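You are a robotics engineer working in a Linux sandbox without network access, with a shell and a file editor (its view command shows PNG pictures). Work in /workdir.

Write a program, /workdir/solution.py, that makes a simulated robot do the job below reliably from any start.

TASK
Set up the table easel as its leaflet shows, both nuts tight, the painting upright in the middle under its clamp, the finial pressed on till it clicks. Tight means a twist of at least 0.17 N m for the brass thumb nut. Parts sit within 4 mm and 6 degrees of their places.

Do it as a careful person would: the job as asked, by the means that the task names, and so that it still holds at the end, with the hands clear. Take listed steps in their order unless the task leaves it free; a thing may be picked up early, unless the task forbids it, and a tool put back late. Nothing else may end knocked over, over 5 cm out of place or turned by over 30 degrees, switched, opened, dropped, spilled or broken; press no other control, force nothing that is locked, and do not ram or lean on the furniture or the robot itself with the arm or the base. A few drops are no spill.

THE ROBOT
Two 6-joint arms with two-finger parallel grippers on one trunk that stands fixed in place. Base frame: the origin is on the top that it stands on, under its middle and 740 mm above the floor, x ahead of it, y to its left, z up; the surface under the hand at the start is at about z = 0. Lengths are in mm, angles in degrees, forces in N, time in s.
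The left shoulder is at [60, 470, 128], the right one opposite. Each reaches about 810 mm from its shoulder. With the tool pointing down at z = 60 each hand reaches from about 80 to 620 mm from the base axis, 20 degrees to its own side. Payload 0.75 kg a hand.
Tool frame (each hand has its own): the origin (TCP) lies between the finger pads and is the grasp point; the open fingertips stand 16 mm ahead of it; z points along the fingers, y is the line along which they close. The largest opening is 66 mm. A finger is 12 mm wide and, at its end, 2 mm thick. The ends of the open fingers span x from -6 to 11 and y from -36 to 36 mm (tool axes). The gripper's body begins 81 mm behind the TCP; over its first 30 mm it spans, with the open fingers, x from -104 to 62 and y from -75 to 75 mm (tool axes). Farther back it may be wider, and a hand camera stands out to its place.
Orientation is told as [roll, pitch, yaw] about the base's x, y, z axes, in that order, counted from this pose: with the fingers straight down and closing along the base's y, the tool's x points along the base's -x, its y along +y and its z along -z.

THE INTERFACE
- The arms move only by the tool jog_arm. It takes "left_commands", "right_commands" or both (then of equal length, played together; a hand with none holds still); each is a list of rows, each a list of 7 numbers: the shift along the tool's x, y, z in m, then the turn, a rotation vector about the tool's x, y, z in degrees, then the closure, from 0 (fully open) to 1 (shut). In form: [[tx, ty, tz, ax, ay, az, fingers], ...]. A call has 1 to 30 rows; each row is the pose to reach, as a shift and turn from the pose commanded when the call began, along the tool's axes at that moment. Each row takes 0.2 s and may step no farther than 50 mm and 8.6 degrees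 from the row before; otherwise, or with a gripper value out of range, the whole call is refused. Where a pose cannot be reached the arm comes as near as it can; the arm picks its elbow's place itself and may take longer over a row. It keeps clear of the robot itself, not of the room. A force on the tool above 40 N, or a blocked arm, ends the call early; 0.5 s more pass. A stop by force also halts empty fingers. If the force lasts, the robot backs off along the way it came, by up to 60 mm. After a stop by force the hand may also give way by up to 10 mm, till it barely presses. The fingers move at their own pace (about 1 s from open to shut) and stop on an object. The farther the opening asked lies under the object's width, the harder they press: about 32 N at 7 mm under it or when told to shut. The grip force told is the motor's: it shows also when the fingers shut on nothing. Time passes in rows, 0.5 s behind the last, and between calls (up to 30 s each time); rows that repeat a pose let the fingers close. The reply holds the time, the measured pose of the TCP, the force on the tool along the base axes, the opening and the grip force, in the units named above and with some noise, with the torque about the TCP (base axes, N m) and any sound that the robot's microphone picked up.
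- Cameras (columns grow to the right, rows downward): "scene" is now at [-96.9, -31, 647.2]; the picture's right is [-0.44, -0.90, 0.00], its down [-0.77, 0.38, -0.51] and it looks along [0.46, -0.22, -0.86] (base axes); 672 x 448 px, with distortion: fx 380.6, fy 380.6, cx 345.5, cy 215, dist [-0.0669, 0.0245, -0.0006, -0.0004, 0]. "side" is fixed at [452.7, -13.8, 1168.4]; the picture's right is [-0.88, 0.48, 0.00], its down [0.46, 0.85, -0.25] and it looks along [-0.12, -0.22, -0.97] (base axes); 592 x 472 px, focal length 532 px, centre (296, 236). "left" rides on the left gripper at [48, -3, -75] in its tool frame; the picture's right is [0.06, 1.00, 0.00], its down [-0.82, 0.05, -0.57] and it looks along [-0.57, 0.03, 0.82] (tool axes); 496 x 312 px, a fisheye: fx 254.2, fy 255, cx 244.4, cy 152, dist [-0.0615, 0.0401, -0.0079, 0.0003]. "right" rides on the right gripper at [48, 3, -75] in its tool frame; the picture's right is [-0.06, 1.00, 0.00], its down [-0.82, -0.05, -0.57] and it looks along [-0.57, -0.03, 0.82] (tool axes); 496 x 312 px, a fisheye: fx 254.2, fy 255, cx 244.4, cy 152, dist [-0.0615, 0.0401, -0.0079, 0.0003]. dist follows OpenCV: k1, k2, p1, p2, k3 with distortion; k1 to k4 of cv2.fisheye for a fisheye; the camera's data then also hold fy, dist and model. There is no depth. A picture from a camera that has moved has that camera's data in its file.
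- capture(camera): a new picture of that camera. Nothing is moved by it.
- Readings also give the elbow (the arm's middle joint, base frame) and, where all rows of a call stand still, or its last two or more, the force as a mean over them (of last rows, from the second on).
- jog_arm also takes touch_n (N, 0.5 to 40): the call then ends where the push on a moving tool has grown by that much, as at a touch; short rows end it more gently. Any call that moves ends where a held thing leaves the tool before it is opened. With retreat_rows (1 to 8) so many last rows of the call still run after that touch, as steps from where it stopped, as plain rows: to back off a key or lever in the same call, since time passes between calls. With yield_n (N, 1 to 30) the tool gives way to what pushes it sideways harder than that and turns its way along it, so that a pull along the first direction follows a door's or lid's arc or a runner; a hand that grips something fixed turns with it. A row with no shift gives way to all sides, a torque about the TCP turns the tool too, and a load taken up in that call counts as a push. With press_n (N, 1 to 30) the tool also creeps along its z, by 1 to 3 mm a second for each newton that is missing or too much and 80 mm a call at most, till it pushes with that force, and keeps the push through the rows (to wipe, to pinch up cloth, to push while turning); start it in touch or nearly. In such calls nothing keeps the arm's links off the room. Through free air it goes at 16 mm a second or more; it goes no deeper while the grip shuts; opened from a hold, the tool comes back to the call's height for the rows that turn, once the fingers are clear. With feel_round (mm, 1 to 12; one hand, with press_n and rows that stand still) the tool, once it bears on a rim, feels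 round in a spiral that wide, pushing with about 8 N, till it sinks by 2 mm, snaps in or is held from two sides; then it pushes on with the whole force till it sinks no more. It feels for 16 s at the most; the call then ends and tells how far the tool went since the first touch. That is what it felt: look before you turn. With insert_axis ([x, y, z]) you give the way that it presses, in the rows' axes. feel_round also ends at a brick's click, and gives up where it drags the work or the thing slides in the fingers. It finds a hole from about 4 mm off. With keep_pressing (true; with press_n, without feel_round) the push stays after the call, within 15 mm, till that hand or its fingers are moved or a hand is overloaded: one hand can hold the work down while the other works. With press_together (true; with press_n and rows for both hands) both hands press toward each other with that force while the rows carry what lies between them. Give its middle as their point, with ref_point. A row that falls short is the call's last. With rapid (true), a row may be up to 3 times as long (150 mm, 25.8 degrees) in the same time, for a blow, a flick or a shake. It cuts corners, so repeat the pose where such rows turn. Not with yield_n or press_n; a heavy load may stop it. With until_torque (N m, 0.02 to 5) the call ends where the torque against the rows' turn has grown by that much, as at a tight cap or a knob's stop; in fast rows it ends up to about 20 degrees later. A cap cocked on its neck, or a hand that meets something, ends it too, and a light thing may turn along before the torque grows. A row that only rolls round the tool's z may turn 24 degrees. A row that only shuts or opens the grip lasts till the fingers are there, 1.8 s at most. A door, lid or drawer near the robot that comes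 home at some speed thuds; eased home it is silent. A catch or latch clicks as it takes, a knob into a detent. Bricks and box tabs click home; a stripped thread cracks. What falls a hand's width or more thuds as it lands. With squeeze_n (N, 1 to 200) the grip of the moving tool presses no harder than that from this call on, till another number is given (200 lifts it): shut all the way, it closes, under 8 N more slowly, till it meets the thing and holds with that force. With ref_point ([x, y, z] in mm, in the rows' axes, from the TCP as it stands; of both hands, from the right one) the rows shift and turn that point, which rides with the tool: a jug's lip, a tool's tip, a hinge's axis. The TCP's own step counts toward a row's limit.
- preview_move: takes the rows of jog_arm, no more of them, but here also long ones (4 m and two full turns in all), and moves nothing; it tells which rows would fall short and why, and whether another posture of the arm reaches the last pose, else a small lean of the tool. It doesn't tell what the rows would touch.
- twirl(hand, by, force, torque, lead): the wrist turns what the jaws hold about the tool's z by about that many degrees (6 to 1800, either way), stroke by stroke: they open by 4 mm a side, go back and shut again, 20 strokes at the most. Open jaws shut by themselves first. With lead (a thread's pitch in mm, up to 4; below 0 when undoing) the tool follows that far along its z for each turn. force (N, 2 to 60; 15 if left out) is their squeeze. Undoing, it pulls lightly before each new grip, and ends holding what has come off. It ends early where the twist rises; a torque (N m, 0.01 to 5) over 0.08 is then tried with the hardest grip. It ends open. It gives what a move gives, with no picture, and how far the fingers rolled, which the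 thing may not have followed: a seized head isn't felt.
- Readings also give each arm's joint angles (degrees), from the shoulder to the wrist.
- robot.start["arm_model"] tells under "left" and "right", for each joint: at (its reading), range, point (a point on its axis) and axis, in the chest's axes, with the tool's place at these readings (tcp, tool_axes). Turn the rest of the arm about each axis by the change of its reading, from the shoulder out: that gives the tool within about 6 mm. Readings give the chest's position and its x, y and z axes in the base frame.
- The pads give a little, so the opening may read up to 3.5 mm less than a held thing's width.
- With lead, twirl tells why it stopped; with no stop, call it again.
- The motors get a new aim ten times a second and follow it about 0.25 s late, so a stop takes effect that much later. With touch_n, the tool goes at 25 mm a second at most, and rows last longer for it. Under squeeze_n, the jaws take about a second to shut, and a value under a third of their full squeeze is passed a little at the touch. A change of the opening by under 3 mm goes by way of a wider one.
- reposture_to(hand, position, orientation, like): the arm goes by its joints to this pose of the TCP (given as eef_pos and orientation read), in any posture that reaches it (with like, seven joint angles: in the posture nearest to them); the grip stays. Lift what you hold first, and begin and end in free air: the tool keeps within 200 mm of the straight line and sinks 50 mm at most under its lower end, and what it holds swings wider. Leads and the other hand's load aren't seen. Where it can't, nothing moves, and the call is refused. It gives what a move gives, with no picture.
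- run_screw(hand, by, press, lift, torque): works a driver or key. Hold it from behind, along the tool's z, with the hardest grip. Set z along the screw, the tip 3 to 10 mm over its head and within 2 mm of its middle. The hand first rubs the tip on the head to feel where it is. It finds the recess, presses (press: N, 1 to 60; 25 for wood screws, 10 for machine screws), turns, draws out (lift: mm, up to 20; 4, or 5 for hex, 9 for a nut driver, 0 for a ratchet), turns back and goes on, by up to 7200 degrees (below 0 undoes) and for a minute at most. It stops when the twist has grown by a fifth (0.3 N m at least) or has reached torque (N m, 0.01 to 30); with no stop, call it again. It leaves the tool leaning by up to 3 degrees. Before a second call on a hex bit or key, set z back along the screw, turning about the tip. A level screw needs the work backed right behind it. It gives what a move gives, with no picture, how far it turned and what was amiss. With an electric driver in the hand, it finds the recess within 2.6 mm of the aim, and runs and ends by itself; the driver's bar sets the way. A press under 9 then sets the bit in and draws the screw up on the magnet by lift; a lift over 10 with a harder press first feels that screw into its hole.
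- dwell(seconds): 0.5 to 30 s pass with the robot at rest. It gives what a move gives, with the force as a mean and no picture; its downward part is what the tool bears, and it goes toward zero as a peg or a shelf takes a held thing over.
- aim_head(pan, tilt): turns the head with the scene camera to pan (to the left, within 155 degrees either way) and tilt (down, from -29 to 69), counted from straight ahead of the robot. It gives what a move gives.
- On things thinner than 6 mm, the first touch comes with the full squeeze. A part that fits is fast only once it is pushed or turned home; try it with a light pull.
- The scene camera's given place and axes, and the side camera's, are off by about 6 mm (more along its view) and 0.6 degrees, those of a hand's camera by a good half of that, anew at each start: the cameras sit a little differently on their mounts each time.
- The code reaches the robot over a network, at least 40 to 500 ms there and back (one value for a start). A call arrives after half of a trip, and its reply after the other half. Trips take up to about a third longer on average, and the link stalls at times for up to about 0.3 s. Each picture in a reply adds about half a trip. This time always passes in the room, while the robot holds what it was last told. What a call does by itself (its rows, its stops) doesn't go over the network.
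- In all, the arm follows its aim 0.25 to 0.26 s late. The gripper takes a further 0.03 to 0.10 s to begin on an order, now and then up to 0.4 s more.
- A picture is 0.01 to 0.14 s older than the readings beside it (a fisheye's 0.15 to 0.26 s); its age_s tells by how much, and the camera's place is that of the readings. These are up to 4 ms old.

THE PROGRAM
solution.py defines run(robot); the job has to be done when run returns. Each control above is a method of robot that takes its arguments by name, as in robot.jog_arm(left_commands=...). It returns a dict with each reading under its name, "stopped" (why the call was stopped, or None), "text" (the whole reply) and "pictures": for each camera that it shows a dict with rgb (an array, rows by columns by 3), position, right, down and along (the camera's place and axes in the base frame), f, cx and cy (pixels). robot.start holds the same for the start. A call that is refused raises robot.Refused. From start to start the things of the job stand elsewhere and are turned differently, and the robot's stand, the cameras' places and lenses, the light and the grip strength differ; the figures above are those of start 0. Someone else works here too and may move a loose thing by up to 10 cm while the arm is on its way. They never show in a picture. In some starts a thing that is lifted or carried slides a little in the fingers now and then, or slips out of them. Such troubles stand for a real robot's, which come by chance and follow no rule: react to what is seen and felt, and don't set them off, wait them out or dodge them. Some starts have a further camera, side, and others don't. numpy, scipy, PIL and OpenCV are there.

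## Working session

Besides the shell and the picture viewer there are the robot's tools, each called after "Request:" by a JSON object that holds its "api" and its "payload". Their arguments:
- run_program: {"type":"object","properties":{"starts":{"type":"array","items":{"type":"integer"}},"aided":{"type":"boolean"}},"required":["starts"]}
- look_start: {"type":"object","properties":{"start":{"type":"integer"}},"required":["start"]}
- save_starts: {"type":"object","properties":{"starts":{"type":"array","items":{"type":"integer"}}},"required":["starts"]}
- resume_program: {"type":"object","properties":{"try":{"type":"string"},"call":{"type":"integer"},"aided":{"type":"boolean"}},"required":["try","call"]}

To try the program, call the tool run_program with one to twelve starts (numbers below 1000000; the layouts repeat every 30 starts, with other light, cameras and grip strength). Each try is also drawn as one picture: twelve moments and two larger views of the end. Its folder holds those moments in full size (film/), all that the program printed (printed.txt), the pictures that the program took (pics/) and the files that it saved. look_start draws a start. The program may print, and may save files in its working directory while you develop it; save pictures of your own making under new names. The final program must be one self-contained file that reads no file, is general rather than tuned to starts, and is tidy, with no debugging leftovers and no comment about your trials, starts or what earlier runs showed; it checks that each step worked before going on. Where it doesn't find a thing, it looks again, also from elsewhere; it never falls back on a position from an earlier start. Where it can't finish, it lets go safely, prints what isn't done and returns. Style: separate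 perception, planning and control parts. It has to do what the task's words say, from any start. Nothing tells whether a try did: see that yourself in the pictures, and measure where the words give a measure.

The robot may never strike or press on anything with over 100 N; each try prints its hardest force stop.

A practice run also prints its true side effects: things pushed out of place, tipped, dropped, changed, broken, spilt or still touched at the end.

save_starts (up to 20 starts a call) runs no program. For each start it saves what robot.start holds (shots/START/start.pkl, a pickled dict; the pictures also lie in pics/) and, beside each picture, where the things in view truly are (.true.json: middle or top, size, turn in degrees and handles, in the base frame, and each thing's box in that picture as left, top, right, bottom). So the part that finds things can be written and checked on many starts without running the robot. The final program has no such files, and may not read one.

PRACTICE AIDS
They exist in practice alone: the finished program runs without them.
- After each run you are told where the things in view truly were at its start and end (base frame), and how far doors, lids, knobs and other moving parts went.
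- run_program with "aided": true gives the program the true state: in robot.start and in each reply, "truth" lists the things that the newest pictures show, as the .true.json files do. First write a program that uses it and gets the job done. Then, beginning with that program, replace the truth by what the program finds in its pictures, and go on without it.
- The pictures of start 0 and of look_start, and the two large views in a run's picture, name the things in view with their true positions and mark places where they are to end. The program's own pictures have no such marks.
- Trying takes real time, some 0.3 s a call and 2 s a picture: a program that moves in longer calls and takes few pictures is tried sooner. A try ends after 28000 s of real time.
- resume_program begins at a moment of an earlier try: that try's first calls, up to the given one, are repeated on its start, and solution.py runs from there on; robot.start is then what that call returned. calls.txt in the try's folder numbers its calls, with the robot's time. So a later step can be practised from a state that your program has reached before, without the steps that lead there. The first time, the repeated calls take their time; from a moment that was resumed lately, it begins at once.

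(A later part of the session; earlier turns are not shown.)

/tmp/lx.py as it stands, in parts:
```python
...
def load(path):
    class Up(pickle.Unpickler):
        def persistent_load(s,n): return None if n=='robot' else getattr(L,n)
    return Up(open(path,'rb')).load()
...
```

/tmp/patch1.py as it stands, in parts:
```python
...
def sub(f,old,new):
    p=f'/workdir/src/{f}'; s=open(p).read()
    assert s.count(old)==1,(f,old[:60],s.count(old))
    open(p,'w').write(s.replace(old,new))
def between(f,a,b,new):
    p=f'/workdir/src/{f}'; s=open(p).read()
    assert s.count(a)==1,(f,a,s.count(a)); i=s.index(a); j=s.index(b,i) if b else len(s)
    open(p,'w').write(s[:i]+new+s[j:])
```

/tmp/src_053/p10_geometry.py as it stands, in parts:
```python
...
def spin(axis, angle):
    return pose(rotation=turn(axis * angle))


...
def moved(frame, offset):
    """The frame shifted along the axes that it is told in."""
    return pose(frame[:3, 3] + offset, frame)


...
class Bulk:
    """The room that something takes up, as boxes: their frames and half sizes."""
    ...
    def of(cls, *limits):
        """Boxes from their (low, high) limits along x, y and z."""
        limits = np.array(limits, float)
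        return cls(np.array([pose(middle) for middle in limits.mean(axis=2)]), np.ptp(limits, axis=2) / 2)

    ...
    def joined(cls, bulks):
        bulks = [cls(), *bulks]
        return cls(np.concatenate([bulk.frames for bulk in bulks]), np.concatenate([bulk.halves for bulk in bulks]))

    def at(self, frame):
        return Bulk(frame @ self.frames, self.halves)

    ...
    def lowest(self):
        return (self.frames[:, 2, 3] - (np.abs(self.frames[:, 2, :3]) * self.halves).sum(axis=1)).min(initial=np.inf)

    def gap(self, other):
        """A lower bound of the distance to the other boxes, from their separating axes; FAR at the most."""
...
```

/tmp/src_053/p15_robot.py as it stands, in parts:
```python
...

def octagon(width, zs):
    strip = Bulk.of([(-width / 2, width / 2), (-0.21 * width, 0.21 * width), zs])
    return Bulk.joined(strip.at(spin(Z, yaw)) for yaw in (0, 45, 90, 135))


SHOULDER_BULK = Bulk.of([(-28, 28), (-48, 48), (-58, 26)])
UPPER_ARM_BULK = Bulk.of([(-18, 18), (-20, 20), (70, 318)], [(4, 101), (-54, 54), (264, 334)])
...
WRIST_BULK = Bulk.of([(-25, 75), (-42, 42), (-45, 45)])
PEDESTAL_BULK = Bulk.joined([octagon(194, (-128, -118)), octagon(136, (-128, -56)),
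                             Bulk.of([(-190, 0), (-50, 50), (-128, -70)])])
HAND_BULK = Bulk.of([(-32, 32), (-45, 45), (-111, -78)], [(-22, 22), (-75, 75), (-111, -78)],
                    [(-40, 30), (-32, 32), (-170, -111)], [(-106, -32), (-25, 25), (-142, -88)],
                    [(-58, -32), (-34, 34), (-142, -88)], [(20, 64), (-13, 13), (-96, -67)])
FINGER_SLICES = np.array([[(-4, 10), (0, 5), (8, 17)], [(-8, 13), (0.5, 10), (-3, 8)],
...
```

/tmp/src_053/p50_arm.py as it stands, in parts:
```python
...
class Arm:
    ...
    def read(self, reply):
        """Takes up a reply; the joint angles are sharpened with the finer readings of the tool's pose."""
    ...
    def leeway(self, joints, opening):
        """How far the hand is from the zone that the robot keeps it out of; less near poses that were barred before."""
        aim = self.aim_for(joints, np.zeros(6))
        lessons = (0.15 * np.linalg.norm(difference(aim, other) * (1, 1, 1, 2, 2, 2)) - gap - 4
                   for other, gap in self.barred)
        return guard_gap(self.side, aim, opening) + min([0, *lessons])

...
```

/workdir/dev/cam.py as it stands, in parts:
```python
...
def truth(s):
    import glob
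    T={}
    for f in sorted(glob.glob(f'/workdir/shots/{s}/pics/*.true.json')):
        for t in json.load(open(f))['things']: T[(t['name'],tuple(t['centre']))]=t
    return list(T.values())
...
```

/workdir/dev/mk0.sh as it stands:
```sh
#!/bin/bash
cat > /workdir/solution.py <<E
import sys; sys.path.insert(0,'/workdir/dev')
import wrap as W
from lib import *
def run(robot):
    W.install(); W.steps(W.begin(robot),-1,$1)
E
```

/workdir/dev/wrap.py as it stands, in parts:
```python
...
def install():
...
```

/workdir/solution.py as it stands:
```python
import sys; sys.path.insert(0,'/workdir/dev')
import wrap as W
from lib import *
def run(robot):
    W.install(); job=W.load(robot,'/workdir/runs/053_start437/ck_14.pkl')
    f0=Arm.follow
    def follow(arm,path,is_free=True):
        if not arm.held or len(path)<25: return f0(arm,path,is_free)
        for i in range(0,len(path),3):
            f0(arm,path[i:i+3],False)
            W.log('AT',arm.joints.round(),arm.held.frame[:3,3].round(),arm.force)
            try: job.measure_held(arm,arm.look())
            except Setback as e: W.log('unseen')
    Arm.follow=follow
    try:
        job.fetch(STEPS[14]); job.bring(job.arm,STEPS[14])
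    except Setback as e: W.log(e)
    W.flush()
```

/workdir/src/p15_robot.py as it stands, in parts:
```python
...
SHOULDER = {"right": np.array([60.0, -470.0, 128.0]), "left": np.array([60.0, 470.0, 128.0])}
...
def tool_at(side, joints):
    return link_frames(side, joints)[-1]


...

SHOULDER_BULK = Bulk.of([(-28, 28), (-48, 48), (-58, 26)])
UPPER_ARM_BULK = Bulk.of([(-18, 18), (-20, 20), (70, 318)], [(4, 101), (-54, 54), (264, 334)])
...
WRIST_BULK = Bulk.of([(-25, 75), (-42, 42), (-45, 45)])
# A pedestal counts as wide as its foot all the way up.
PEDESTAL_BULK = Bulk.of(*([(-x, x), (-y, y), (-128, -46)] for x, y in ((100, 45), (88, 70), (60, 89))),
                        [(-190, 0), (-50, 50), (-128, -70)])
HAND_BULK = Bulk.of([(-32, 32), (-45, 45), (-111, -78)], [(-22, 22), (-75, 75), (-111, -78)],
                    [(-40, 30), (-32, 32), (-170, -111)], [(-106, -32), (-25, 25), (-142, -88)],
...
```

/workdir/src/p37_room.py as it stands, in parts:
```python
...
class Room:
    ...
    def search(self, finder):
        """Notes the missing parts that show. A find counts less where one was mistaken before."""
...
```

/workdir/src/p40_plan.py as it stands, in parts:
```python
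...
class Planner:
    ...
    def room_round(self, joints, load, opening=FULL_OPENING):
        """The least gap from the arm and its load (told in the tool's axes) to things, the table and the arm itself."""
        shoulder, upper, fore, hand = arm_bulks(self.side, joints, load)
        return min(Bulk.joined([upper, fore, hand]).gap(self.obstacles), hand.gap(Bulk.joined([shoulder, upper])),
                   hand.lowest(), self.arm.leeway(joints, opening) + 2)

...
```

```bash
cd /workdir; dev/mk0.sh 15; rm -rf /tmp/src_055; cp -r src /tmp/src_055; python3 -c "
import sys; sys.path.insert(0,'dev')
import wrap; wrap.install(); print('ok')"; df -h /workdir | tail -1
```

```text
ok
/dev/vda        252G   22G   60G  27% /
```

Request:
{"api": "run_program", "payload": {"starts": [545,566,557,569,550,552,541,546,553,562,564,568]}}

```text
start 545: the program ran to its end; ended at 1055 s after 634 calls; force stops 0; side effects: none; picture: runs/055_start545/film.png
truly, at the start (base frame, mm): easel base middle [249.0, -228.0, 28.0], turned -84.0 degrees; easel post middle [321.0, -411.0, 84.0], turned -93.0 degrees; square collar middle [355.0, -51.0, 11.0], turned -87.0 degrees; easel post middle [376.0, -414.0, 84.0], turned -93.0 degrees; square collar middle [371.0, 11.0, 11.0], turned -80.0 degrees; canvas ledge middle [164.0, 32.0, 8.0], turned -100.0 degrees; head rail middle [277.0, 11.0, 7.0], turned -105.0 degrees; easel mast middle [431.0, -416.0, 106.0], turned -93.0 degrees; tulip painting middle [455.0, -15.0, 83.0], turned -102.0 degrees; canvas clamp middle [379.0, 107.0, 10.0], turned -99.0 degrees; water dipper middle [319.0, -545.0, 19.0], turned -116.0 degrees; short round brush middle [227.0, -407.0, 70.0], turned -93.0 degrees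; short round brush middle [272.0, -409.0, 70.0], turned -93.0 degrees; brass thumb nut middle [181.0, -477.0, 7.0], turned 7.0 degrees; brass thumb nut middle [232.0, -492.0, 7.0], turned -14.0 degrees; wooden finial middle [275.0, -489.0, 11.0], turned -3.0 degrees
truly, at the end (base frame, mm): easel base middle [249.0, -228.0, 28.0], turned -84.0 degrees; easel post middle [287.0, -274.0, 105.0], turned -175.0 degrees; square collar middle [269.0, -175.0, 63.0], turned -85.0 degrees; easel post middle [277.0, -175.0, 105.0], turned -84.0 degrees; square collar middle [279.0, -275.0, 63.0], turned -84.0 degrees; canvas ledge middle [267.0, -226.0, 83.0], turned -84.0 degrees; head rail middle [293.0, -223.0, 162.0], turned -84.0 degrees; easel mast middle [296.0, -223.0, 177.0], turned 96.0 degrees; tulip painting middle [272.0, -226.0, 161.0], turned -84.0 degrees; canvas clamp middle [296.0, -223.0, 236.0], turned -84.0 degrees; water dipper middle [188.0, -158.0, 31.0], turned 17.0 degrees; short round brush middle [195.0, -301.0, 70.0], turned -70.0 degrees; short round brush middle [222.0, -327.0, 70.0], turned 20.0 degrees; brass thumb nut middle [300.0, -273.0, 176.0], turned -91.0 degrees; brass thumb nut middle [290.0, -174.0, 176.0], turned 22.0 degrees; wooden finial middle [316.0, -221.0, 275.0], turned -49.0 degrees
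cpu 112

start 566: the program ran to its end; ended at 1153 s after 692 calls; force stops 0; side effects: none; picture: runs/055_start566/film.png
truly, at the start (base frame, mm): easel base middle [329.0, -222.0, 28.0], turned -85.0 degrees; easel post middle [357.0, -397.0, 84.0], turned -93.0 degrees; square collar middle [482.0, -154.0, 11.0], turned -72.0 degrees; easel post middle [412.0, -400.0, 84.0], turned -93.0 degrees; square collar middle [374.0, 25.0, 11.0], turned -88.0 degrees; canvas ledge middle [219.0, 32.0, 8.0], turned -67.0 degrees; head rail middle [317.0, 11.0, 7.0], turned -96.0 degrees; easel mast middle [467.0, -403.0, 106.0], turned -93.0 degrees; tulip painting middle [457.0, -7.0, 83.0], turned -91.0 degrees; canvas clamp middle [386.0, 109.0, 10.0], turned -75.0 degrees; water dipper middle [414.0, -525.0, 19.0], turned -90.0 degrees; short round brush middle [262.0, -392.0, 70.0], turned -93.0 degrees; short round brush middle [307.0, -395.0, 70.0], turned -93.0 degrees; brass thumb nut middle [194.0, -373.0, 7.0], turned -10.0 degrees; brass thumb nut middle [171.0, -421.0, 7.0], turned 3.0 degrees; wooden finial middle [437.0, -463.0, 11.0], turned 2.0 degrees
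truly, at the end (base frame, mm): easel base middle [329.0, -222.0, 28.0], turned -85.0 degrees; easel post middle [366.0, -268.0, 105.0], turned -175.0 degrees; square collar middle [358.0, -269.0, 63.0], turned 5.0 degrees; easel post middle [357.0, -169.0, 105.0], turned -85.0 degrees; square collar middle [349.0, -169.0, 63.0], turned -85.0 degrees; canvas ledge middle [347.0, -220.0, 83.0], turned -85.0 degrees; head rail middle [373.0, -218.0, 162.0], turned -85.0 degrees; easel mast middle [376.0, -217.0, 177.0], turned 95.0 degrees; tulip painting middle [352.0, -220.0, 161.0], turned -85.0 degrees; canvas clamp middle [376.0, -217.0, 236.0], turned -85.0 degrees; water dipper middle [270.0, -152.0, 31.0], turned -39.0 degrees; short round brush middle [275.0, -295.0, 70.0], turned 160.0 degrees; short round brush middle [302.0, -320.0, 70.0], turned 28.0 degrees; brass thumb nut middle [370.0, -168.0, 176.0], turned 161.0 degrees; brass thumb nut middle [380.0, -267.0, 176.0], turned -144.0 degrees; wooden finial middle [395.0, -215.0, 275.0], turned -7.0 degrees
cpu 112

start 557: the program ran to its end; ended at 1132 s after 726 calls; force stops 0; side effects: none; picture: runs/055_start557/film.png
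truly, at the start (base frame, mm): easel base middle [275.0, -161.0, 28.0], turned -93.0 degrees; easel post middle [220.0, -359.0, 84.0], turned -88.0 degrees; square collar middle [371.0, 7.0, 11.0], turned -89.0 degrees; easel post middle [275.0, -357.0, 84.0], turned -88.0 degrees; square collar middle [426.0, -54.0, 11.0], turned -59.0 degrees; canvas ledge middle [119.0, -28.0, 8.0], turned -86.0 degrees; head rail middle [283.0, 45.0, 7.0], turned -119.0 degrees; easel mast middle [330.0, -356.0, 106.0], turned -88.0 degrees; tulip painting middle [464.0, 71.0, 83.0], turned -103.0 degrees; canvas clamp middle [273.0, 155.0, 10.0], turned -66.0 degrees; water dipper middle [424.0, -369.0, 19.0], turned -117.0 degrees; short round brush middle [125.0, -362.0, 70.0], turned -88.0 degrees; short round brush middle [170.0, -361.0, 70.0], turned -88.0 degrees; brass thumb nut middle [286.0, -474.0, 7.0], turned 2.0 degrees; brass thumb nut middle [185.0, -431.0, 7.0], turned -31.0 degrees; wooden finial middle [347.0, -434.0, 11.0], turned -28.0 degrees
truly, at the end (base frame, mm): easel base middle [276.0, -158.0, 28.0], turned -92.0 degrees; easel post middle [309.0, -109.0, 105.0], turned -3.0 degrees; square collar middle [302.0, -109.0, 63.0], turned -93.0 degrees; easel post middle [306.0, -209.0, 105.0], turned -3.0 degrees; square collar middle [298.0, -209.0, 63.0], turned 178.0 degrees; canvas ledge middle [293.0, -158.0, 83.0], turned -92.0 degrees; head rail middle [318.0, -159.0, 162.0], turned -92.0 degrees; easel mast middle [321.0, -160.0, 177.0], turned -92.0 degrees; tulip painting middle [297.0, -157.0, 161.0], turned -92.0 degrees; canvas clamp middle [321.0, -160.0, 237.0], turned -92.0 degrees; water dipper middle [225.0, -82.0, 31.0], turned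 62.0 degrees; short round brush middle [213.0, -224.0, 70.0], turned -47.0 degrees; short round brush middle [236.0, -253.0, 70.0], turned 100.0 degrees; brass thumb nut middle [322.0, -110.0, 176.0], turned -52.0 degrees; brass thumb nut middle [319.0, -209.0, 176.0], turned 42.0 degrees; wooden finial middle [340.0, -161.0, 276.0], turned -118.0 degrees
cpu 86

start 569: the program ran to its end; ended at 1160 s after 699 calls; force stops 0; side effects: none; picture: runs/055_start569/film.png
truly, at the start (base frame, mm): easel base middle [273.0, -167.0, 28.0], turned -82.0 degrees; easel post middle [245.0, -358.0, 84.0], turned -86.0 degrees; square collar middle [426.0, -55.0, 11.0], turned -60.0 degrees; easel post middle [300.0, -354.0, 84.0], turned -86.0 degrees; square collar middle [400.0, 8.0, 11.0], turned -103.0 degrees; canvas ledge middle [135.0, 59.0, 8.0], turned -92.0 degrees; head rail middle [301.0, 55.0, 7.0], turned -107.0 degrees; easel mast middle [354.0, -350.0, 106.0], turned -86.0 degrees; tulip painting middle [490.0, 85.0, 83.0], turned -68.0 degrees; canvas clamp middle [399.0, 136.0, 10.0], turned -77.0 degrees; water dipper middle [390.0, -489.0, 19.0], turned -101.0 degrees; short round brush middle [150.0, -365.0, 70.0], turned -86.0 degrees; short round brush middle [195.0, -362.0, 70.0], turned -86.0 degrees; brass thumb nut middle [216.0, -434.0, 7.0], turned 25.0 degrees; brass thumb nut middle [299.0, -477.0, 7.0], turned -35.0 degrees; wooden finial middle [429.0, -324.0, 11.0], turned -6.0 degrees
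truly, at the end (base frame, mm): easel base middle [273.0, -167.0, 28.0], turned -82.0 degrees; easel post middle [297.0, -113.0, 105.0], turned -173.0 degrees; square collar middle [304.0, -212.0, 63.0], turned 8.0 degrees; easel post middle [312.0, -211.0, 105.0], turned -83.0 degrees; square collar middle [290.0, -113.0, 63.0], turned -172.0 degrees; canvas ledge middle [290.0, -164.0, 83.0], turned -82.0 degrees; head rail middle [315.0, -160.0, 162.0], turned -82.0 degrees; easel mast middle [318.0, -160.0, 177.0], turned -82.0 degrees; tulip painting middle [294.0, -165.0, 161.0], turned -82.0 degrees; canvas clamp middle [318.0, -160.0, 237.0], turned -82.0 degrees; water dipper middle [209.0, -99.0, 31.0], turned 43.0 degrees; short round brush middle [223.0, -243.0, 70.0], turned -36.0 degrees; short round brush middle [251.0, -267.0, 70.0], turned 105.0 degrees; brass thumb nut middle [324.0, -209.0, 176.0], turned 180.0 degrees; brass thumb nut middle [310.0, -111.0, 176.0], turned -109.0 degrees; wooden finial middle [337.0, -157.0, 276.0], turned 29.0 degrees
cpu 83

start 550: the program ran to its end; ended at 1359 s after 860 calls; force stops 0; side effects: none; picture: runs/055_start550/film.png
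truly, at the start (base frame, mm): easel base middle [333.0, -156.0, 28.0], turned -88.0 degrees; easel post middle [237.0, -355.0, 84.0], turned -83.0 degrees; square collar middle [455.0, -37.0, 11.0], turned -103.0 degrees; easel post middle [292.0, -348.0, 84.0], turned -83.0 degrees; square collar middle [355.0, 75.0, 11.0], turned -82.0 degrees; canvas ledge middle [113.0, -43.0, 8.0], turned -87.0 degrees; head rail middle [266.0, 72.0, 7.0], turned -120.0 degrees; easel mast middle [346.0, -342.0, 106.0], turned -83.0 degrees; tulip painting middle [520.0, 58.0, 83.0], turned -79.0 degrees; canvas clamp middle [375.0, 167.0, 10.0], turned -56.0 degrees; water dipper middle [441.0, -429.0, 19.0], turned -88.0 degrees; short round brush middle [143.0, -366.0, 70.0], turned -83.0 degrees; short round brush middle [188.0, -360.0, 70.0], turned -83.0 degrees; brass thumb nut middle [236.0, -463.0, 7.0], turned -12.0 degrees; brass thumb nut middle [298.0, -475.0, 7.0], turned 13.0 degrees; wooden finial middle [426.0, -319.0, 11.0], turned 0.0 degrees
truly, at the end (base frame, mm): easel base middle [334.0, -155.0, 28.0], turned -89.0 degrees; easel post middle [368.0, -203.0, 107.0], turned 1.0 degrees; square collar middle [360.0, -204.0, 63.0], turned -89.0 degrees; easel post middle [365.0, -103.0, 105.0], turned 1.0 degrees; square collar middle [358.0, -104.0, 63.0], turned -179.0 degrees; canvas ledge middle [352.0, -154.0, 83.0], turned -89.0 degrees; head rail middle [378.0, -152.0, 163.0], turned -88.0 degrees; easel mast middle [381.0, -151.0, 177.0], turned -88.0 degrees; tulip painting middle [357.0, -153.0, 161.0], turned -89.0 degrees; canvas clamp middle [382.0, -149.0, 236.0], turned -89.0 degrees; water dipper middle [441.0, -429.0, 19.0], turned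 -88.0 degrees; short round brush middle [143.0, -365.0, 70.0], turned -83.0 degrees; short round brush middle [188.0, -360.0, 70.0], turned -84.0 degrees; brass thumb nut middle [382.0, -201.0, 178.0], turned -154.0 degrees; brass thumb nut middle [379.0, -101.0, 176.0], turned -127.0 degrees; wooden finial middle [146.0, -148.0, 11.0], turned 166.0 degrees
cpu 118

start 552: the program ran to its end; ended at 1254 s after 734 calls; force stops 0; side effects: none; picture: runs/055_start552/film.png
truly, at the start (base frame, mm): easel base middle [294.0, -222.0, 28.0], turned -93.0 degrees; easel post middle [309.0, -401.0, 84.0], turned -90.0 degrees; square collar middle [394.0, -73.0, 11.0], turned -86.0 degrees; easel post middle [364.0, -401.0, 84.0], turned -90.0 degrees; square collar middle [508.0, -103.0, 11.0], turned -96.0 degrees; canvas ledge middle [144.0, 6.0, 8.0], turned -68.0 degrees; head rail middle [263.0, 0.0, 7.0], turned -123.0 degrees; easel mast middle [419.0, -401.0, 106.0], turned -90.0 degrees; tulip painting middle [575.0, -71.0, 83.0], turned -101.0 degrees; canvas clamp middle [453.0, 38.0, 10.0], turned -80.0 degrees; water dipper middle [401.0, -478.0, 19.0], turned -104.0 degrees; short round brush middle [214.0, -401.0, 70.0], turned -90.0 degrees; short round brush middle [259.0, -401.0, 70.0], turned -90.0 degrees; brass thumb nut middle [148.0, -364.0, 7.0], turned 34.0 degrees; brass thumb nut middle [218.0, -474.0, 7.0], turned 34.0 degrees; wooden finial middle [324.0, -465.0, 11.0], turned 6.0 degrees
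truly, at the end (base frame, mm): easel base middle [294.0, -222.0, 28.0], turned -93.0 degrees; easel post middle [330.0, -174.0, 105.0], turned 177.0 degrees; square collar middle [316.0, -273.0, 63.0], turned -93.0 degrees; easel post middle [324.0, -273.0, 105.0], turned -93.0 degrees; square collar middle [322.0, -173.0, 63.0], turned -94.0 degrees; canvas ledge middle [312.0, -223.0, 83.0], turned -93.0 degrees; head rail middle [338.0, -224.0, 162.0], turned -93.0 degrees; easel mast middle [341.0, -225.0, 177.0], turned 87.0 degrees; tulip painting middle [316.0, -223.0, 161.0], turned -94.0 degrees; canvas clamp middle [342.0, -225.0, 236.0], turned -93.0 degrees; water dipper middle [245.0, -144.0, 31.0], turned 71.0 degrees; short round brush middle [231.0, -287.0, 70.0], turned -64.0 degrees; short round brush middle [253.0, -316.0, 70.0], turned 146.0 degrees; brass thumb nut middle [343.0, -174.0, 176.0], turned -141.0 degrees; brass thumb nut middle [338.0, -274.0, 176.0], turned -49.0 degrees; wooden finial middle [361.0, -226.0, 275.0], turned 16.0 degrees
cpu 144

start 541: the program ran to its end; ended at 678 s after 321 calls; force stops 0; side effects: none; picture: runs/055_start541/film.png
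truly, at the start (base frame, mm): easel base middle [242.0, -230.0, 28.0], turned -90.0 degrees; easel post middle [336.0, -410.0, 84.0], turned -84.0 degrees; square collar middle [392.0, -129.0, 11.0], turned -105.0 degrees; easel post middle [390.0, -405.0, 84.0], turned -84.0 degrees; square collar middle [375.0, -31.0, 11.0], turned -89.0 degrees; canvas ledge middle [181.0, 13.0, 8.0], turned -99.0 degrees; head rail middle [308.0, 8.0, 7.0], turned -89.0 degrees; easel mast middle [445.0, -399.0, 106.0], turned -84.0 degrees; tulip painting middle [454.0, -27.0, 83.0], turned -107.0 degrees; canvas clamp middle [376.0, 73.0, 10.0], turned -113.0 degrees; water dipper middle [398.0, -504.0, 19.0], turned -84.0 degrees; short round brush middle [241.0, -420.0, 70.0], turned -84.0 degrees; short round brush middle [286.0, -415.0, 70.0], turned -84.0 degrees; brass thumb nut middle [294.0, -526.0, 7.0], turned -27.0 degrees; brass thumb nut middle [175.0, -471.0, 7.0], turned 9.0 degrees; wooden finial middle [348.0, -482.0, 11.0], turned 0.0 degrees
truly, at the end (base frame, mm): easel base middle [242.0, -230.0, 28.0], turned -90.0 degrees; easel post middle [274.0, -180.0, 105.0], turned -1.0 degrees; square collar middle [267.0, -280.0, 63.0], turned 0.0 degrees; easel post middle [275.0, -280.0, 105.0], turned 0.0 degrees; square collar middle [267.0, -180.0, 63.0], turned -91.0 degrees; canvas ledge middle [259.0, -230.0, 83.0], turned -90.0 degrees; head rail middle [285.0, -230.0, 162.0], turned -89.0 degrees; easel mast middle [445.0, -399.0, 106.0], turned -84.0 degrees; tulip painting middle [454.0, -27.0, 83.0], turned -107.0 degrees; canvas clamp middle [376.0, 73.0, 10.0], turned -113.0 degrees; water dipper middle [398.0, -504.0, 19.0], turned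 -84.0 degrees; short round brush middle [241.0, -420.0, 70.0], turned -84.0 degrees; short round brush middle [286.0, -415.0, 70.0], turned -84.0 degrees; brass thumb nut middle [287.0, -180.0, 176.0], turned -13.0 degrees; brass thumb nut middle [175.0, -471.0, 7.0], turned 9.0 degrees; wooden finial middle [348.0, -482.0, 11.0], turned 0.0 degrees
cpu 186

start 546: the program ran to its end; ended at 1096 s after 686 calls; force stops 0; side effects: none; picture: runs/055_start546/film.png
truly, at the start (base frame, mm): easel base middle [310.0, -233.0, 28.0], turned -92.0 degrees; easel post middle [344.0, -419.0, 84.0], turned -89.0 degrees; square collar middle [399.0, -76.0, 11.0], turned -115.0 degrees; easel post middle [399.0, -418.0, 84.0], turned -89.0 degrees; square collar middle [257.0, -65.0, 11.0], turned -82.0 degrees; canvas ledge middle [152.0, -118.0, 8.0], turned -71.0 degrees; head rail middle [295.0, 34.0, 7.0], turned -106.0 degrees; easel mast middle [454.0, -418.0, 106.0], turned -89.0 degrees; tulip painting middle [467.0, -15.0, 83.0], turned -85.0 degrees; canvas clamp middle [409.0, 86.0, 10.0], turned -95.0 degrees; water dipper middle [406.0, -526.0, 19.0], turned -57.0 degrees; short round brush middle [249.0, -420.0, 70.0], turned -89.0 degrees; short round brush middle [294.0, -419.0, 70.0], turned -89.0 degrees; brass thumb nut middle [181.0, -491.0, 7.0], turned -21.0 degrees; brass thumb nut middle [248.0, -509.0, 7.0], turned -23.0 degrees; wooden finial middle [338.0, -526.0, 11.0], turned 7.0 degrees
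truly, at the end (base frame, mm): easel base middle [310.0, -233.0, 28.0], turned -92.0 degrees; easel post middle [344.0, -184.0, 105.0], turned -3.0 degrees; square collar middle [336.0, -184.0, 63.0], turned -92.0 degrees; easel post middle [341.0, -284.0, 105.0], turned -93.0 degrees; square collar middle [334.0, -284.0, 63.0], turned -92.0 degrees; canvas ledge middle [328.0, -233.0, 83.0], turned -92.0 degrees; head rail middle [353.0, -235.0, 162.0], turned -92.0 degrees; easel mast middle [356.0, -234.0, 177.0], turned -92.0 degrees; tulip painting middle [332.0, -233.0, 161.0], turned -92.0 degrees; canvas clamp middle [356.0, -234.0, 237.0], turned -92.0 degrees; water dipper middle [260.0, -156.0, 31.0], turned 92.0 degrees; short round brush middle [248.0, -300.0, 70.0], turned -76.0 degrees; short round brush middle [271.0, -329.0, 70.0], turned 140.0 degrees; brass thumb nut middle [354.0, -284.0, 176.0], turned 99.0 degrees; brass thumb nut middle [357.0, -185.0, 176.0], turned -93.0 degrees; wooden finial middle [375.0, -235.0, 276.0], turned -84.0 degrees
cpu 87

start 553: the program ran to its end; ended at 1413 s after 708 calls; force stops 0; side effects: none; picture: runs/055_start553/film.png
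truly, at the start (base frame, mm): easel base middle [260.0, -155.0, 28.0], turned -88.0 degrees; easel post middle [256.0, -345.0, 84.0], turned -96.0 degrees; square collar middle [378.0, -108.0, 11.0], turned -88.0 degrees; easel post middle [311.0, -350.0, 84.0], turned -96.0 degrees; square collar middle [380.0, -16.0, 11.0], turned -81.0 degrees; canvas ledge middle [200.0, 92.0, 8.0], turned -59.0 degrees; head rail middle [301.0, 78.0, 7.0], turned -96.0 degrees; easel mast middle [366.0, -355.0, 106.0], turned -96.0 degrees; tulip painting middle [456.0, -42.0, 83.0], turned -109.0 degrees; canvas clamp middle [434.0, 115.0, 10.0], turned -122.0 degrees; water dipper middle [399.0, -453.0, 19.0], turned -105.0 degrees; short round brush middle [162.0, -335.0, 70.0], turned -96.0 degrees; short round brush middle [207.0, -340.0, 70.0], turned -96.0 degrees; brass thumb nut middle [176.0, -465.0, 7.0], turned -30.0 degrees; brass thumb nut middle [248.0, -461.0, 7.0], turned -17.0 degrees; wooden finial middle [440.0, -319.0, 11.0], turned -16.0 degrees
truly, at the end (base frame, mm): easel base middle [260.0, -155.0, 28.0], turned -88.0 degrees; easel post middle [294.0, -204.0, 105.0], turned -179.0 degrees; square collar middle [286.0, -204.0, 63.0], turned -178.0 degrees; easel post middle [291.0, -104.0, 105.0], turned 1.0 degrees; square collar middle [284.0, -104.0, 63.0], turned -89.0 degrees; canvas ledge middle [278.0, -154.0, 83.0], turned -88.0 degrees; head rail middle [303.0, -154.0, 162.0], turned -88.0 degrees; easel mast middle [306.0, -153.0, 177.0], turned -88.0 degrees; tulip painting middle [282.0, -154.0, 161.0], turned -88.0 degrees; canvas clamp middle [306.0, -153.0, 237.0], turned -88.0 degrees; water dipper middle [206.0, -81.0, 31.0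], turned 53.0 degrees; short round brush middle [202.0, -225.0, 70.0], turned -75.0 degrees; short round brush middle [227.0, -252.0, 70.0], turned -127.0 degrees; brass thumb nut middle [307.0, -204.0, 176.0], turned 97.0 degrees; brass thumb nut middle [304.0, -104.0, 176.0], turned 112.0 degrees; wooden finial middle [325.0, -153.0, 276.0], turned -45.0 degrees
cpu 102

start 562: the program ran to its end; ended at 994 s after 599 calls; force stops 0; side effects: none; picture: runs/055_start562/film.png
truly, at the start (base frame, mm): easel base middle [301.0, -219.0, 28.0], turned -75.0 degrees; easel post middle [361.0, -415.0, 84.0], turned -88.0 degrees; square collar middle [478.0, -93.0, 11.0], turned -59.0 degrees; easel post middle [416.0, -414.0, 84.0], turned -88.0 degrees; square collar middle [368.0, -25.0, 11.0], turned -59.0 degrees; canvas ledge middle [230.0, 9.0, 8.0], turned -87.0 degrees; head rail middle [307.0, 50.0, 7.0], turned -86.0 degrees; easel mast middle [471.0, -412.0, 106.0], turned -88.0 degrees; tulip painting middle [489.0, 15.0, 83.0], turned -84.0 degrees; canvas clamp middle [380.0, 106.0, 10.0], turned -65.0 degrees; water dipper middle [392.0, -553.0, 19.0], turned -59.0 degrees; short round brush middle [266.0, -418.0, 70.0], turned -88.0 degrees; short round brush middle [311.0, -417.0, 70.0], turned -88.0 degrees; brass thumb nut middle [196.0, -395.0, 7.0], turned -7.0 degrees; brass thumb nut middle [249.0, -526.0, 7.0], turned -23.0 degrees; wooden finial middle [403.0, -488.0, 11.0], turned 9.0 degrees
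truly, at the end (base frame, mm): easel base middle [301.0, -219.0, 28.0], turned -75.0 degrees; easel post middle [319.0, -163.0, 105.0], turned 104.0 degrees; square collar middle [338.0, -261.0, 63.0], turned -75.0 degrees; easel post middle [345.0, -259.0, 105.0], turned -76.0 degrees; square collar middle [311.0, -165.0, 63.0], turned -75.0 degrees; canvas ledge middle [318.0, -215.0, 83.0], turned -74.0 degrees; head rail middle [342.0, -208.0, 162.0], turned -74.0 degrees; easel mast middle [345.0, -208.0, 177.0], turned 106.0 degrees; tulip painting middle [322.0, -213.0, 161.0], turned -74.0 degrees; canvas clamp middle [345.0, -208.0, 237.0], turned -74.0 degrees; water dipper middle [231.0, -161.0, 31.0], turned 46.0 degrees; short round brush middle [261.0, -301.0, 70.0], turned -67.0 degrees; short round brush middle [292.0, -322.0, 70.0], turned 45.0 degrees; brass thumb nut middle [358.0, -256.0, 176.0], turned 166.0 degrees; brass thumb nut middle [331.0, -159.0, 176.0], turned 30.0 degrees; wooden finial middle [363.0, -203.0, 276.0], turned 106.0 degrees
cpu 74

start 564: the program ran to its end; ended at 1148 s after 638 calls; force stops 0; side effects: none; picture: runs/055_start564/film.png
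truly, at the start (base frame, mm): easel base middle [296.0, -170.0, 28.0], turned -81.0 degrees; easel post middle [222.0, -364.0, 84.0], turned -94.0 degrees; square collar middle [439.0, -133.0, 11.0], turned -91.0 degrees; easel post middle [276.0, -367.0, 84.0], turned -94.0 degrees; square collar middle [385.0, -9.0, 11.0], turned -115.0 degrees; canvas ledge middle [220.0, 90.0, 8.0], turned -98.0 degrees; head rail middle [317.0, 41.0, 7.0], turned -80.0 degrees; easel mast middle [331.0, -371.0, 106.0], turned -94.0 degrees; tulip painting middle [524.0, 67.0, 83.0], turned -104.0 degrees; canvas clamp middle [426.0, 138.0, 10.0], turned -76.0 degrees; water dipper middle [421.0, -370.0, 19.0], turned -56.0 degrees; short round brush middle [127.0, -357.0, 70.0], turned -94.0 degrees; short round brush middle [172.0, -360.0, 70.0], turned -94.0 degrees; brass thumb nut middle [189.0, -461.0, 7.0], turned 10.0 degrees; brass thumb nut middle [269.0, -465.0, 7.0], turned 10.0 degrees; wooden finial middle [333.0, -432.0, 11.0], turned 7.0 degrees
truly, at the end (base frame, mm): easel base middle [296.0, -170.0, 28.0], turned -81.0 degrees; easel post middle [320.0, -116.0, 105.0], turned 7.0 degrees; square collar middle [329.0, -215.0, 63.0], turned -171.0 degrees; easel post middle [336.0, -214.0, 105.0], turned -82.0 degrees; square collar middle [313.0, -117.0, 63.0], turned -172.0 degrees; canvas ledge middle [313.0, -167.0, 83.0], turned -81.0 degrees; head rail middle [338.0, -163.0, 162.0], turned -81.0 degrees; easel mast middle [341.0, -163.0, 177.0], turned -81.0 degrees; tulip painting middle [317.0, -165.0, 161.0], turned -81.0 degrees; canvas clamp middle [341.0, -162.0, 237.0], turned -81.0 degrees; water dipper middle [233.0, -103.0, 31.0],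 turned 143.0 degrees; short round brush middle [247.0, -247.0, 70.0], turned -59.0 degrees; short round brush middle [275.0, -270.0, 70.0], turned 105.0 degrees; brass thumb nut middle [348.0, -212.0, 176.0], turned -86.0 degrees; brass thumb nut middle [333.0, -114.0, 176.0], turned -31.0 degrees; wooden finial middle [360.0, -160.0, 276.0], turned -36.0 degrees
cpu 87

start 568: the program ran to its end; ended at 1325 s after 628 calls; force stops 0; side effects: none; picture: runs/055_start568/film.png
truly, at the start (base frame, mm): easel base middle [253.0, -175.0, 28.0], turned -88.0 degrees; easel post middle [270.0, -339.0, 84.0], turned -90.0 degrees; square collar middle [399.0, -5.0, 11.0], turned -63.0 degrees; easel post middle [325.0, -340.0, 84.0], turned -90.0 degrees; square collar middle [362.0, 60.0, 11.0], turned -113.0 degrees; canvas ledge middle [210.0, 91.0, 8.0], turned -106.0 degrees; head rail middle [304.0, 87.0, 7.0], turned -92.0 degrees; easel mast middle [380.0, -340.0, 106.0], turned -90.0 degrees; tulip painting middle [494.0, 65.0, 83.0], turned -75.0 degrees; canvas clamp middle [396.0, 164.0, 10.0], turned -103.0 degrees; water dipper middle [424.0, -412.0, 19.0], turned -103.0 degrees; short round brush middle [175.0, -339.0, 70.0], turned -90.0 degrees; short round brush middle [220.0, -339.0, 70.0], turned -90.0 degrees; brass thumb nut middle [119.0, -305.0, 7.0], turned -15.0 degrees; brass thumb nut middle [277.0, -448.0, 7.0], turned 13.0 degrees; wooden finial middle [299.0, -399.0, 11.0], turned 8.0 degrees
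truly, at the end (base frame, mm): easel base middle [253.0, -175.0, 28.0], turned -88.0 degrees; easel post middle [284.0, -124.0, 105.0], turned -179.0 degrees; square collar middle [276.0, -124.0, 63.0], turned -88.0 degrees; easel post middle [287.0, -224.0, 105.0], turned 1.0 degrees; square collar middle [280.0, -224.0, 63.0], turned -178.0 degrees; canvas ledge middle [271.0, -174.0, 83.0], turned -88.0 degrees; head rail middle [296.0, -173.0, 162.0], turned -88.0 degrees; easel mast middle [299.0, -173.0, 177.0], turned 92.0 degrees; tulip painting middle [275.0, -176.0, 161.0], turned -88.0 degrees; canvas clamp middle [299.0, -173.0, 237.0], turned -88.0 degrees; water dipper middle [198.0, -102.0, 31.0], turned 123.0 degrees; short round brush middle [196.0, -245.0, 70.0], turned -65.0 degrees; short round brush middle [221.0, -272.0, 70.0], turned -111.0 degrees; brass thumb nut middle [300.0, -223.0, 176.0], turned 92.0 degrees; brass thumb nut middle [297.0, -123.0, 176.0], turned -9.0 degrees; wooden finial middle [318.0, -172.0, 276.0], turned -6.0 degrees
cpu 92
```

```bash
cd /workdir; for d in runs/055_start*; do echo -n "${d: -3}: "; grep "SETBACK\|DONE" $d/log.txt | sed 's/ [0-9]*s\] SETBACK//; s/\[//; s/the //g; s/[0-9]* [0-9]*s\] DONE/DONE/' | awk '{k=$0; sub(/^[0-9]* /,"",k); if(k!=l) printf "%s; ",$0; else printf "+"; l=k}' | cut -c1-600; echo; done; awk '/STEP 7/{f=1} f' runs/055_start541/log.txt | grep -v "fit \|confirm [bcrhl]" | sed 's/  */ /g' | head -12 | cut -c1-150; grep calibrated runs/055_start541/log.txt
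```

```text
541: 294 no grasp was found; +++++++DONE 7; 

545: 304 fingers didn't get down to nut; DONE 15; 

546: DONE 15; 

550: 711 finial doesn't click; 724 finial isn't seen on easel; 739 finial wasn't seen in fingers; +++++DONE 11; 

552: 173 stopped in row 9 (right hand): held thing left tool; commanded pose is now measured one; 212 base wasn't seen well enough to calibrate left arm; DONE 15; 

553: 131 collar isn't where it was seen; DONE 15; 

557: 321 nut has left its stud; DONE 15; 

562: DONE 15; 

564: DONE 15; 

566: 606 dipper isn't where it was seen; DONE 15; 

568: 146 ledge isn't where it was seen; DONE 15; 

569: DONE 15; 

[294 505s] STEP 7 right nut
[294 505s] SETBACK no grasp was found
[296 527s] confirm finial True colour 1.00 [ 338. -477.] 0
[296 527s] SETBACK no grasp was found
[300 549s] SETBACK no grasp was found
[304 571s] SETBACK no grasp was found
[308 592s] SETBACK no grasp was found
[312 613s] SETBACK no grasp was found
[316 634s] SETBACK no grasp was found
[320 656s] SETBACK no grasp was found
[321 678s] DONE 7
[18 39s]  calibrated [-0.3  0.  -0.2  2.9  3.3 -1. ] [ 1.4  1.   3.4 -0.4 -0.2 -0.3] [ 228.7 -224.4    0.1] -89.43
```

```bash
cd /workdir; python3 - <<'EOF'
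exec(open('/tmp/patch1.py').read())
between('p15_robot.py','# A pedestal counts as wide','HAND_BULK =','''PEDESTAL_BULK = Bulk.joined([octagon(194, (-128, -118)), octagon(136, (-128, -56)),
                             Bulk.of([(-190, 0), (-50, 50), (-128, -70)])])
# The zone round the pedestal that carried parts have to stay out of.
GUARDED_BULK = Bulk.of(*([(-x, x), (-y, y), (-128, -46)] for x, y in ((100, 45), (88, 70), (60, 89))))
''')
sub('p15_robot.py','SHOULDER_BULK = Bulk.of','''def octagon(width, zs):
    strip = Bulk.of([(-width / 2, width / 2), (-0.21 * width, 0.21 * width), zs])
    return Bulk.joined(strip.at(spin(Z, yaw)) for yaw in (0, 45, 90, 135))


SHOULDER_BULK = Bulk.of''')
sub('p40_plan.py','''                   hand.lowest(), self.arm.leeway(joints, opening) + 2)''','''                   hand.lowest(), self.arm.leeway(joints, opening) + 2,
                   load.at(moved(tool_at(self.side, joints), -SHOULDER[self.side])).gap(GUARDED_BULK))''')
EOF
grep -n "def gap" -A14 src/p10_geometry.py | head -24; python3 - <<'EOF'
import sys,glob,re; sys.path.insert(0,'/workdir/dev')
from lib import *
o=[]
for f in sorted(glob.glob('/workdir/runs/05[35]_*/log.txt')):
    s=int(f.split('start')[1].split('/')[0]); m=re.search(r'calibrated \[.*?\] \[.*?\] \[(.*?)\] (\S+)',open(f).read())
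    b=next(t for t in C.truth(s%30) if t['name']=='easel base'); o.append((np.array(m[1].split(),float)[:2]-b['centre'][:2]).round().astype(int).tolist())
print(o, np.mean(o,0), np.std(o,0))
EOF
awk '/STEP 11/{f=1} f' runs/055_start550/log.txt | grep -v "fit base\|confirm [bcrhl]" | sed 's/  */ /g' | awk '!/fit finial/ || $1!=l {print} /fit finial/{l=$1}' | head -75 | cut -c1-110
```

```text
215:    def gap(self, other):
216-        """A lower bound of the distance to the other boxes, from their separating axes; FAR at the most."""
217-        between = other.frames[None, :, :3, 3] - self.frames[:, None, :3, 3]
218-        radii = np.linalg.norm(self.halves, axis=1)[:, None] + np.linalg.norm(other.halves, axis=1)
219-        mine, theirs = np.nonzero(np.linalg.norm(between, axis=2) < radii + self.FAR)
220-        a, b = self.frames[mine, :3, :3], other.frames[theirs, :3, :3]
221-        rows_a, rows_b = np.swapaxes(a, 1, 2), np.swapaxes(b, 1, 2)
222-        crossed = unit(np.cross(rows_a[:, :, None], rows_b[:, None]).reshape(-1, 9, 3))
223-        axes = np.concatenate([rows_a, rows_b, crossed], axis=1)
224-        gaps = (np.abs(axes @ between[mine, theirs, :, None]) - np.abs(axes @ a) @ self.halves[mine, :, None]
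225-                - np.abs(axes @ b) @ other.halves[theirs, :, None])
226-        gaps[np.linalg.norm(axes, axis=2) < 0.5] = -np.inf
227-        return gaps.max(axis=(1, 2), initial=-np.inf).min(initial=self.FAR)
228-
229-
[[-7, -1], [1, -2], [7, -4], [-1, -2], [3, -6], [1, 1], [2, -1], [0, -4], [1, 1], [-4, 5], [-1, 4], [-15, 1], [-13, 6], [2, 2], [8, 2], [3, -5], [1, 0], [-1, -5], [-4, 5], [0, -6], [5, 9], [6, -4], [3, -1], [-7, 6]] [-0.417  0.042] [5.537 4.138]
[686 1057s] STEP 11 finial
[686 1057s] work finial [ 427. -326. -0.] right cost 3.36 tilt 28 w 22 open 40.0 
[688 1062s] fit finial 0.71/29 [ 0.9 0.3 -0. -0. 0. -0. ]
[688 1062s] confirm finial True colour 1.00 [ 428. -326.] 0
[688 1062s] work finial [ 428. -326. -0.] right cost 2.86 tilt 28 w 22 open 40.0 
[690 1063s] fit finial 0.60/24 [-0.3 0.1 -0.1 0. 0. 0. ]
[690 1063s] confirm finial True colour 1.00 [ 428. -326.] 0
[695 1069s] picked 20.8 q [ 8. 25. 101. 28. 68. 53.]
[699 1076s] fit finial 0.63/17 [-0.3 0.3 0. 0.1 0.1 -0. ]
[699 1076s] fit mast 0.00/0 [0. 0. 0. 0. 0. 0.]
[700 1078s] brought; release 0.0 q [ 27. 16. 60. 31. 98. 126.]
[702 1082s] push -4.0 -> [-0.8 0.2 0.7] F [3. 1. 5.]
[703 1083s] push -6.5 -> [ 0.1 0.1 -3.1] F [ 1. -1. 6.]
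[704 1085s] push -8.5 -> [ 0.3 0.4 -4. ] F [3. 0. 7.]
[705 1085s] fit finial 0.37/10 [ 0.2 -0.8 -0.1 -0.3 -0.1 -0. ]
[705 1085s] SLIPPED [-0.8 -0. 7.9 -0. 1.2 -0. ]
[706 1087s] push 1 -> [0.3 0. 0.4] F [-3. -2. -1.]
[707 1088s] push -2 -> [ 0.4 -0.1 -1. ] F [5. 2. 4.]
[708 1089s] push -4 -> [ 0. -0.7 -1.1] F [ 1. -1. 1.]
[709 1091s] push -6 -> [ 0.3 0.1 -1.6] F [ 0. -2. 3.]
[710 1092s] push -8 -> [-0.3 -0.4 -2.7] F [5. 1. 7.]
[711 1094s] push -10 -> [ 0.8 -0.5 -6.1] F [-0. -2. 3.]
[711 1094s] SETBACK the finial doesn't click
[713 1096s] reply jog_arm heard: thud
[716 1101s] fit finial 0.29/12 [-0.5 -0. -6.2 -0. -0.3 0. ]
[718 1104s] fit finial 0.41/18 [-1.6 -0.8 -8.3 0.5 -1. -0. ]
[720 1109s] fit finial 0.00/0 [0. 0. 0. 0. 0. 0.]
[722 1111s] fit finial 0.00/0 [0. 0. 0. 0. 0. 0.]
[724 1114s] fit finial 0.41/14 [ 1.2 0.6 -7. -0.2 0.2 0. ]
[724 1114s] SETBACK the finial isn't seen on the easel
[726 1117s] fit fingers 0.00/0 [0. 0. 0. 0. 0. 0.]
[726 1117s] find finial 1.61 [ 393. -380. -0.] 0 up [-0. 0. 1.]
[726 1117s] find finial 1.59 [ 391. -386. 11.] 148 up [-0. 1. -0.]
[726 1117s] work finial [ 393. -380. -0.] right cost 3.38 tilt 28 w 22 open 40.0 
[728 1122s] find finial 1.42 [ 396. -377. -0.] 0 up [ 0. -0. 1.]
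[728 1122s] find finial 1.43 [ 388. -373. 11.] 57 up [-0. 1. -0.]
[728 1122s] fit finial 0.64/28 [ 0. 0. -0. -0. -0. 0.]
[728 1122s] confirm finial True colour 1.00 [ 396. -377.] 0
[728 1122s] work finial [ 396. -377. -0.] right cost 2.63 tilt 28 w 22 open 40.0 
[730 1124s] fit finial 0.62/25 [-1.1 -0. -0. 0. 0. 0. ]
[730 1124s] confirm finial True colour 1.00 [ 394. -377.] 0
[735 1129s] picked 20.3 q [ 3. 22. 106. 22. 72. 38.]
[739 1137s] fit finial 0.31/8 [ 0. 0.1 0. 0. -0. 0. ]
[739 1137s] SETBACK the finial wasn't seen in the fingers
[742 1140s] fit finial 0.52/14 [ 0.1 0.2 0.1 0. -0.1 0. ]
[742 1140s] fit mast 0.46/47 [-0.3 -0. 0. 0.1 -3.3 0.1]
[743 1144s] brought; release 0.0 q [ 27. 16. 61. 31. 97. 126.]
[750 1151s] push -4.0 -> [-0.1 -0. -2.7] F [ 1. 0. -0.]
[751 1153s] push -6.5 -> [ 0.3 0.6 -4.4] F [ 3. -1. 4.]
[752 1153s] fit finial 0.41/11 [-0. 0.2 0.1 0. -0. 0. ]
[752 1153s] SETBACK the finial wasn't seen in the fingers
[757 1168s] fit finial 0.56/15 [ 0.1 0.2 0.1 0. -0.1 0. ]
[762 1175s] work finial [ 150. -150. 0.] right cost 1.98 tilt 28 w 22 open 40.0 
[764 1177s] find finial 1.46 [ 151. -150. -0.] 0 up [-0. -0. 1.]
[764 1177s] find finial 1.59 [ 162. -150. 11.] -94 up [-0. 1. 0.]
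[764 1177s] fit finial 0.69/33 [ 0.5 -0. 0.1 -0. -2.4 0. ]
[764 1177s] confirm finial True colour 1.00 [ 161. -150.] -97
[764 1177s] work finial [ 161. -150. 11.] right cost 15.36 tilt 40 w 22 open 40.0 relay [ 150. -150. 0.]
[766 1191s] fit finial 0.53/25 [-1.3 0.2 0. 0. -0.6 -0. ]
[766 1191s] confirm finial True colour 0.77 [ 162. -149.] -97
[770 1195s] picked 20.2 q [101. 21. 121. -51. 69. 142.]
[775 1207s] fit finial 0.97/33 [-0. 0.9 -0.3 0.5 0.4 0. ]
[779 1213s] work finial [ 150. -150. 0.] right cost 2.11 tilt 28 w 22 open 40.0 
[781 1215s] find finial 1.55 [ 150. -151. -0.] 0 up [ 0. -0. 1.]
[781 1215s] find finial 1.52 [ 160. -147. 11.] -74 up [ 0. 1. -0.]
[781 1215s] fit finial 0.52/32 [-0.2 -0.1 0. 0. 0.9 -0. ]
[781 1215s] confirm finial True colour 1.00 [ 160. -147.] -73
[781 1215s] work finial [ 160. -147. 11.] right cost 15.65 tilt 40 w 22 open 40.0 relay [ 150. -150. 0.]
[783 1227s] fit finial 0.62/29 [-0.5 -0.8 2.6 -0.1 0.5 -0. ]
[783 1227s] confirm finial True colour 0.73 [ 158. -147.] -72
[789 1233s] picked 20.6 q [103. 13. 137. -70. 54. 142.]
[793 1242s] fit finial 0.38/15 [-0.2 0.5 0.1 1.3 0.3 -0. ]
[793 1242s] SLIPPED [ 0.6 0.1 0.3 -0.1 -9.9 -0.1]
[798 1250s] work finial [ 150. -150. 0.] right cost 2.21 tilt 28 w 22 open 40.0 
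[800 1252s] find finial 1.57 [ 152. -151. -0.] 0 up [-0. 0. 1.]
```

```bash
cd /workdir; python3 dev/dx.py 4 1.0 055_start550:699:330,170,330,300 055_start550:705:330,170,330,300 055_start550:739:330,170,330,300 055_start550:752:330,170,330,300 055_start550:742:330,170,330,300 055_start550:757:330,170,330,300 055_start550:764:330,170,330,300 055_start550:766:330,170,330,300; grep "^\[699\|^\[705\|^\[739" runs/055_start550/log.txt | grep finial | awk '{printf "%s%s ",($1!=l?"\n"$1" ":""),$5; l=$1}'; for d in runs/05[35]_start*; do awk '/STEP 11/{f=1} f&&/work/{w=$0} f&&/picked/{p=1} p&&/fit finial/{split(w,a,"tilt "); printf "%s:%s ", substr(a[2],1,3),$5; exit}' $d/log.txt; done
```

```text
[699 0.63/17 0.63/17 0.41/11 
[705 0.37/10 0.48/13 0.62/15 
[739 0.31/8 0.32/8 0.40/10 0.33/9 0.28/9 0.34/10 0.26/10 0.37/11 0.30/12 0.31/10 0.29/10 0.47/16 0.29/8 0.31/11 finial 15 :0.82/33 15 :0.85/35 15 :0.93/39 28 :0.78/21 28 :0.81/22 15 :0.87/33 15 :0.95/35 15 :0.88/29 -15:0.97/32 15 :0.75/30 -15:0.86/31 -15:0.91/31 15 :0.86/30 15 :0.77/30 28 :0.63/17 15 :0.74/29 28 :0.64/18 15 :0.90/35 -15:0.82/27 28 :0.64/18 15 :0.80/28 15 :0.66/25 -15:0.88/28 
```

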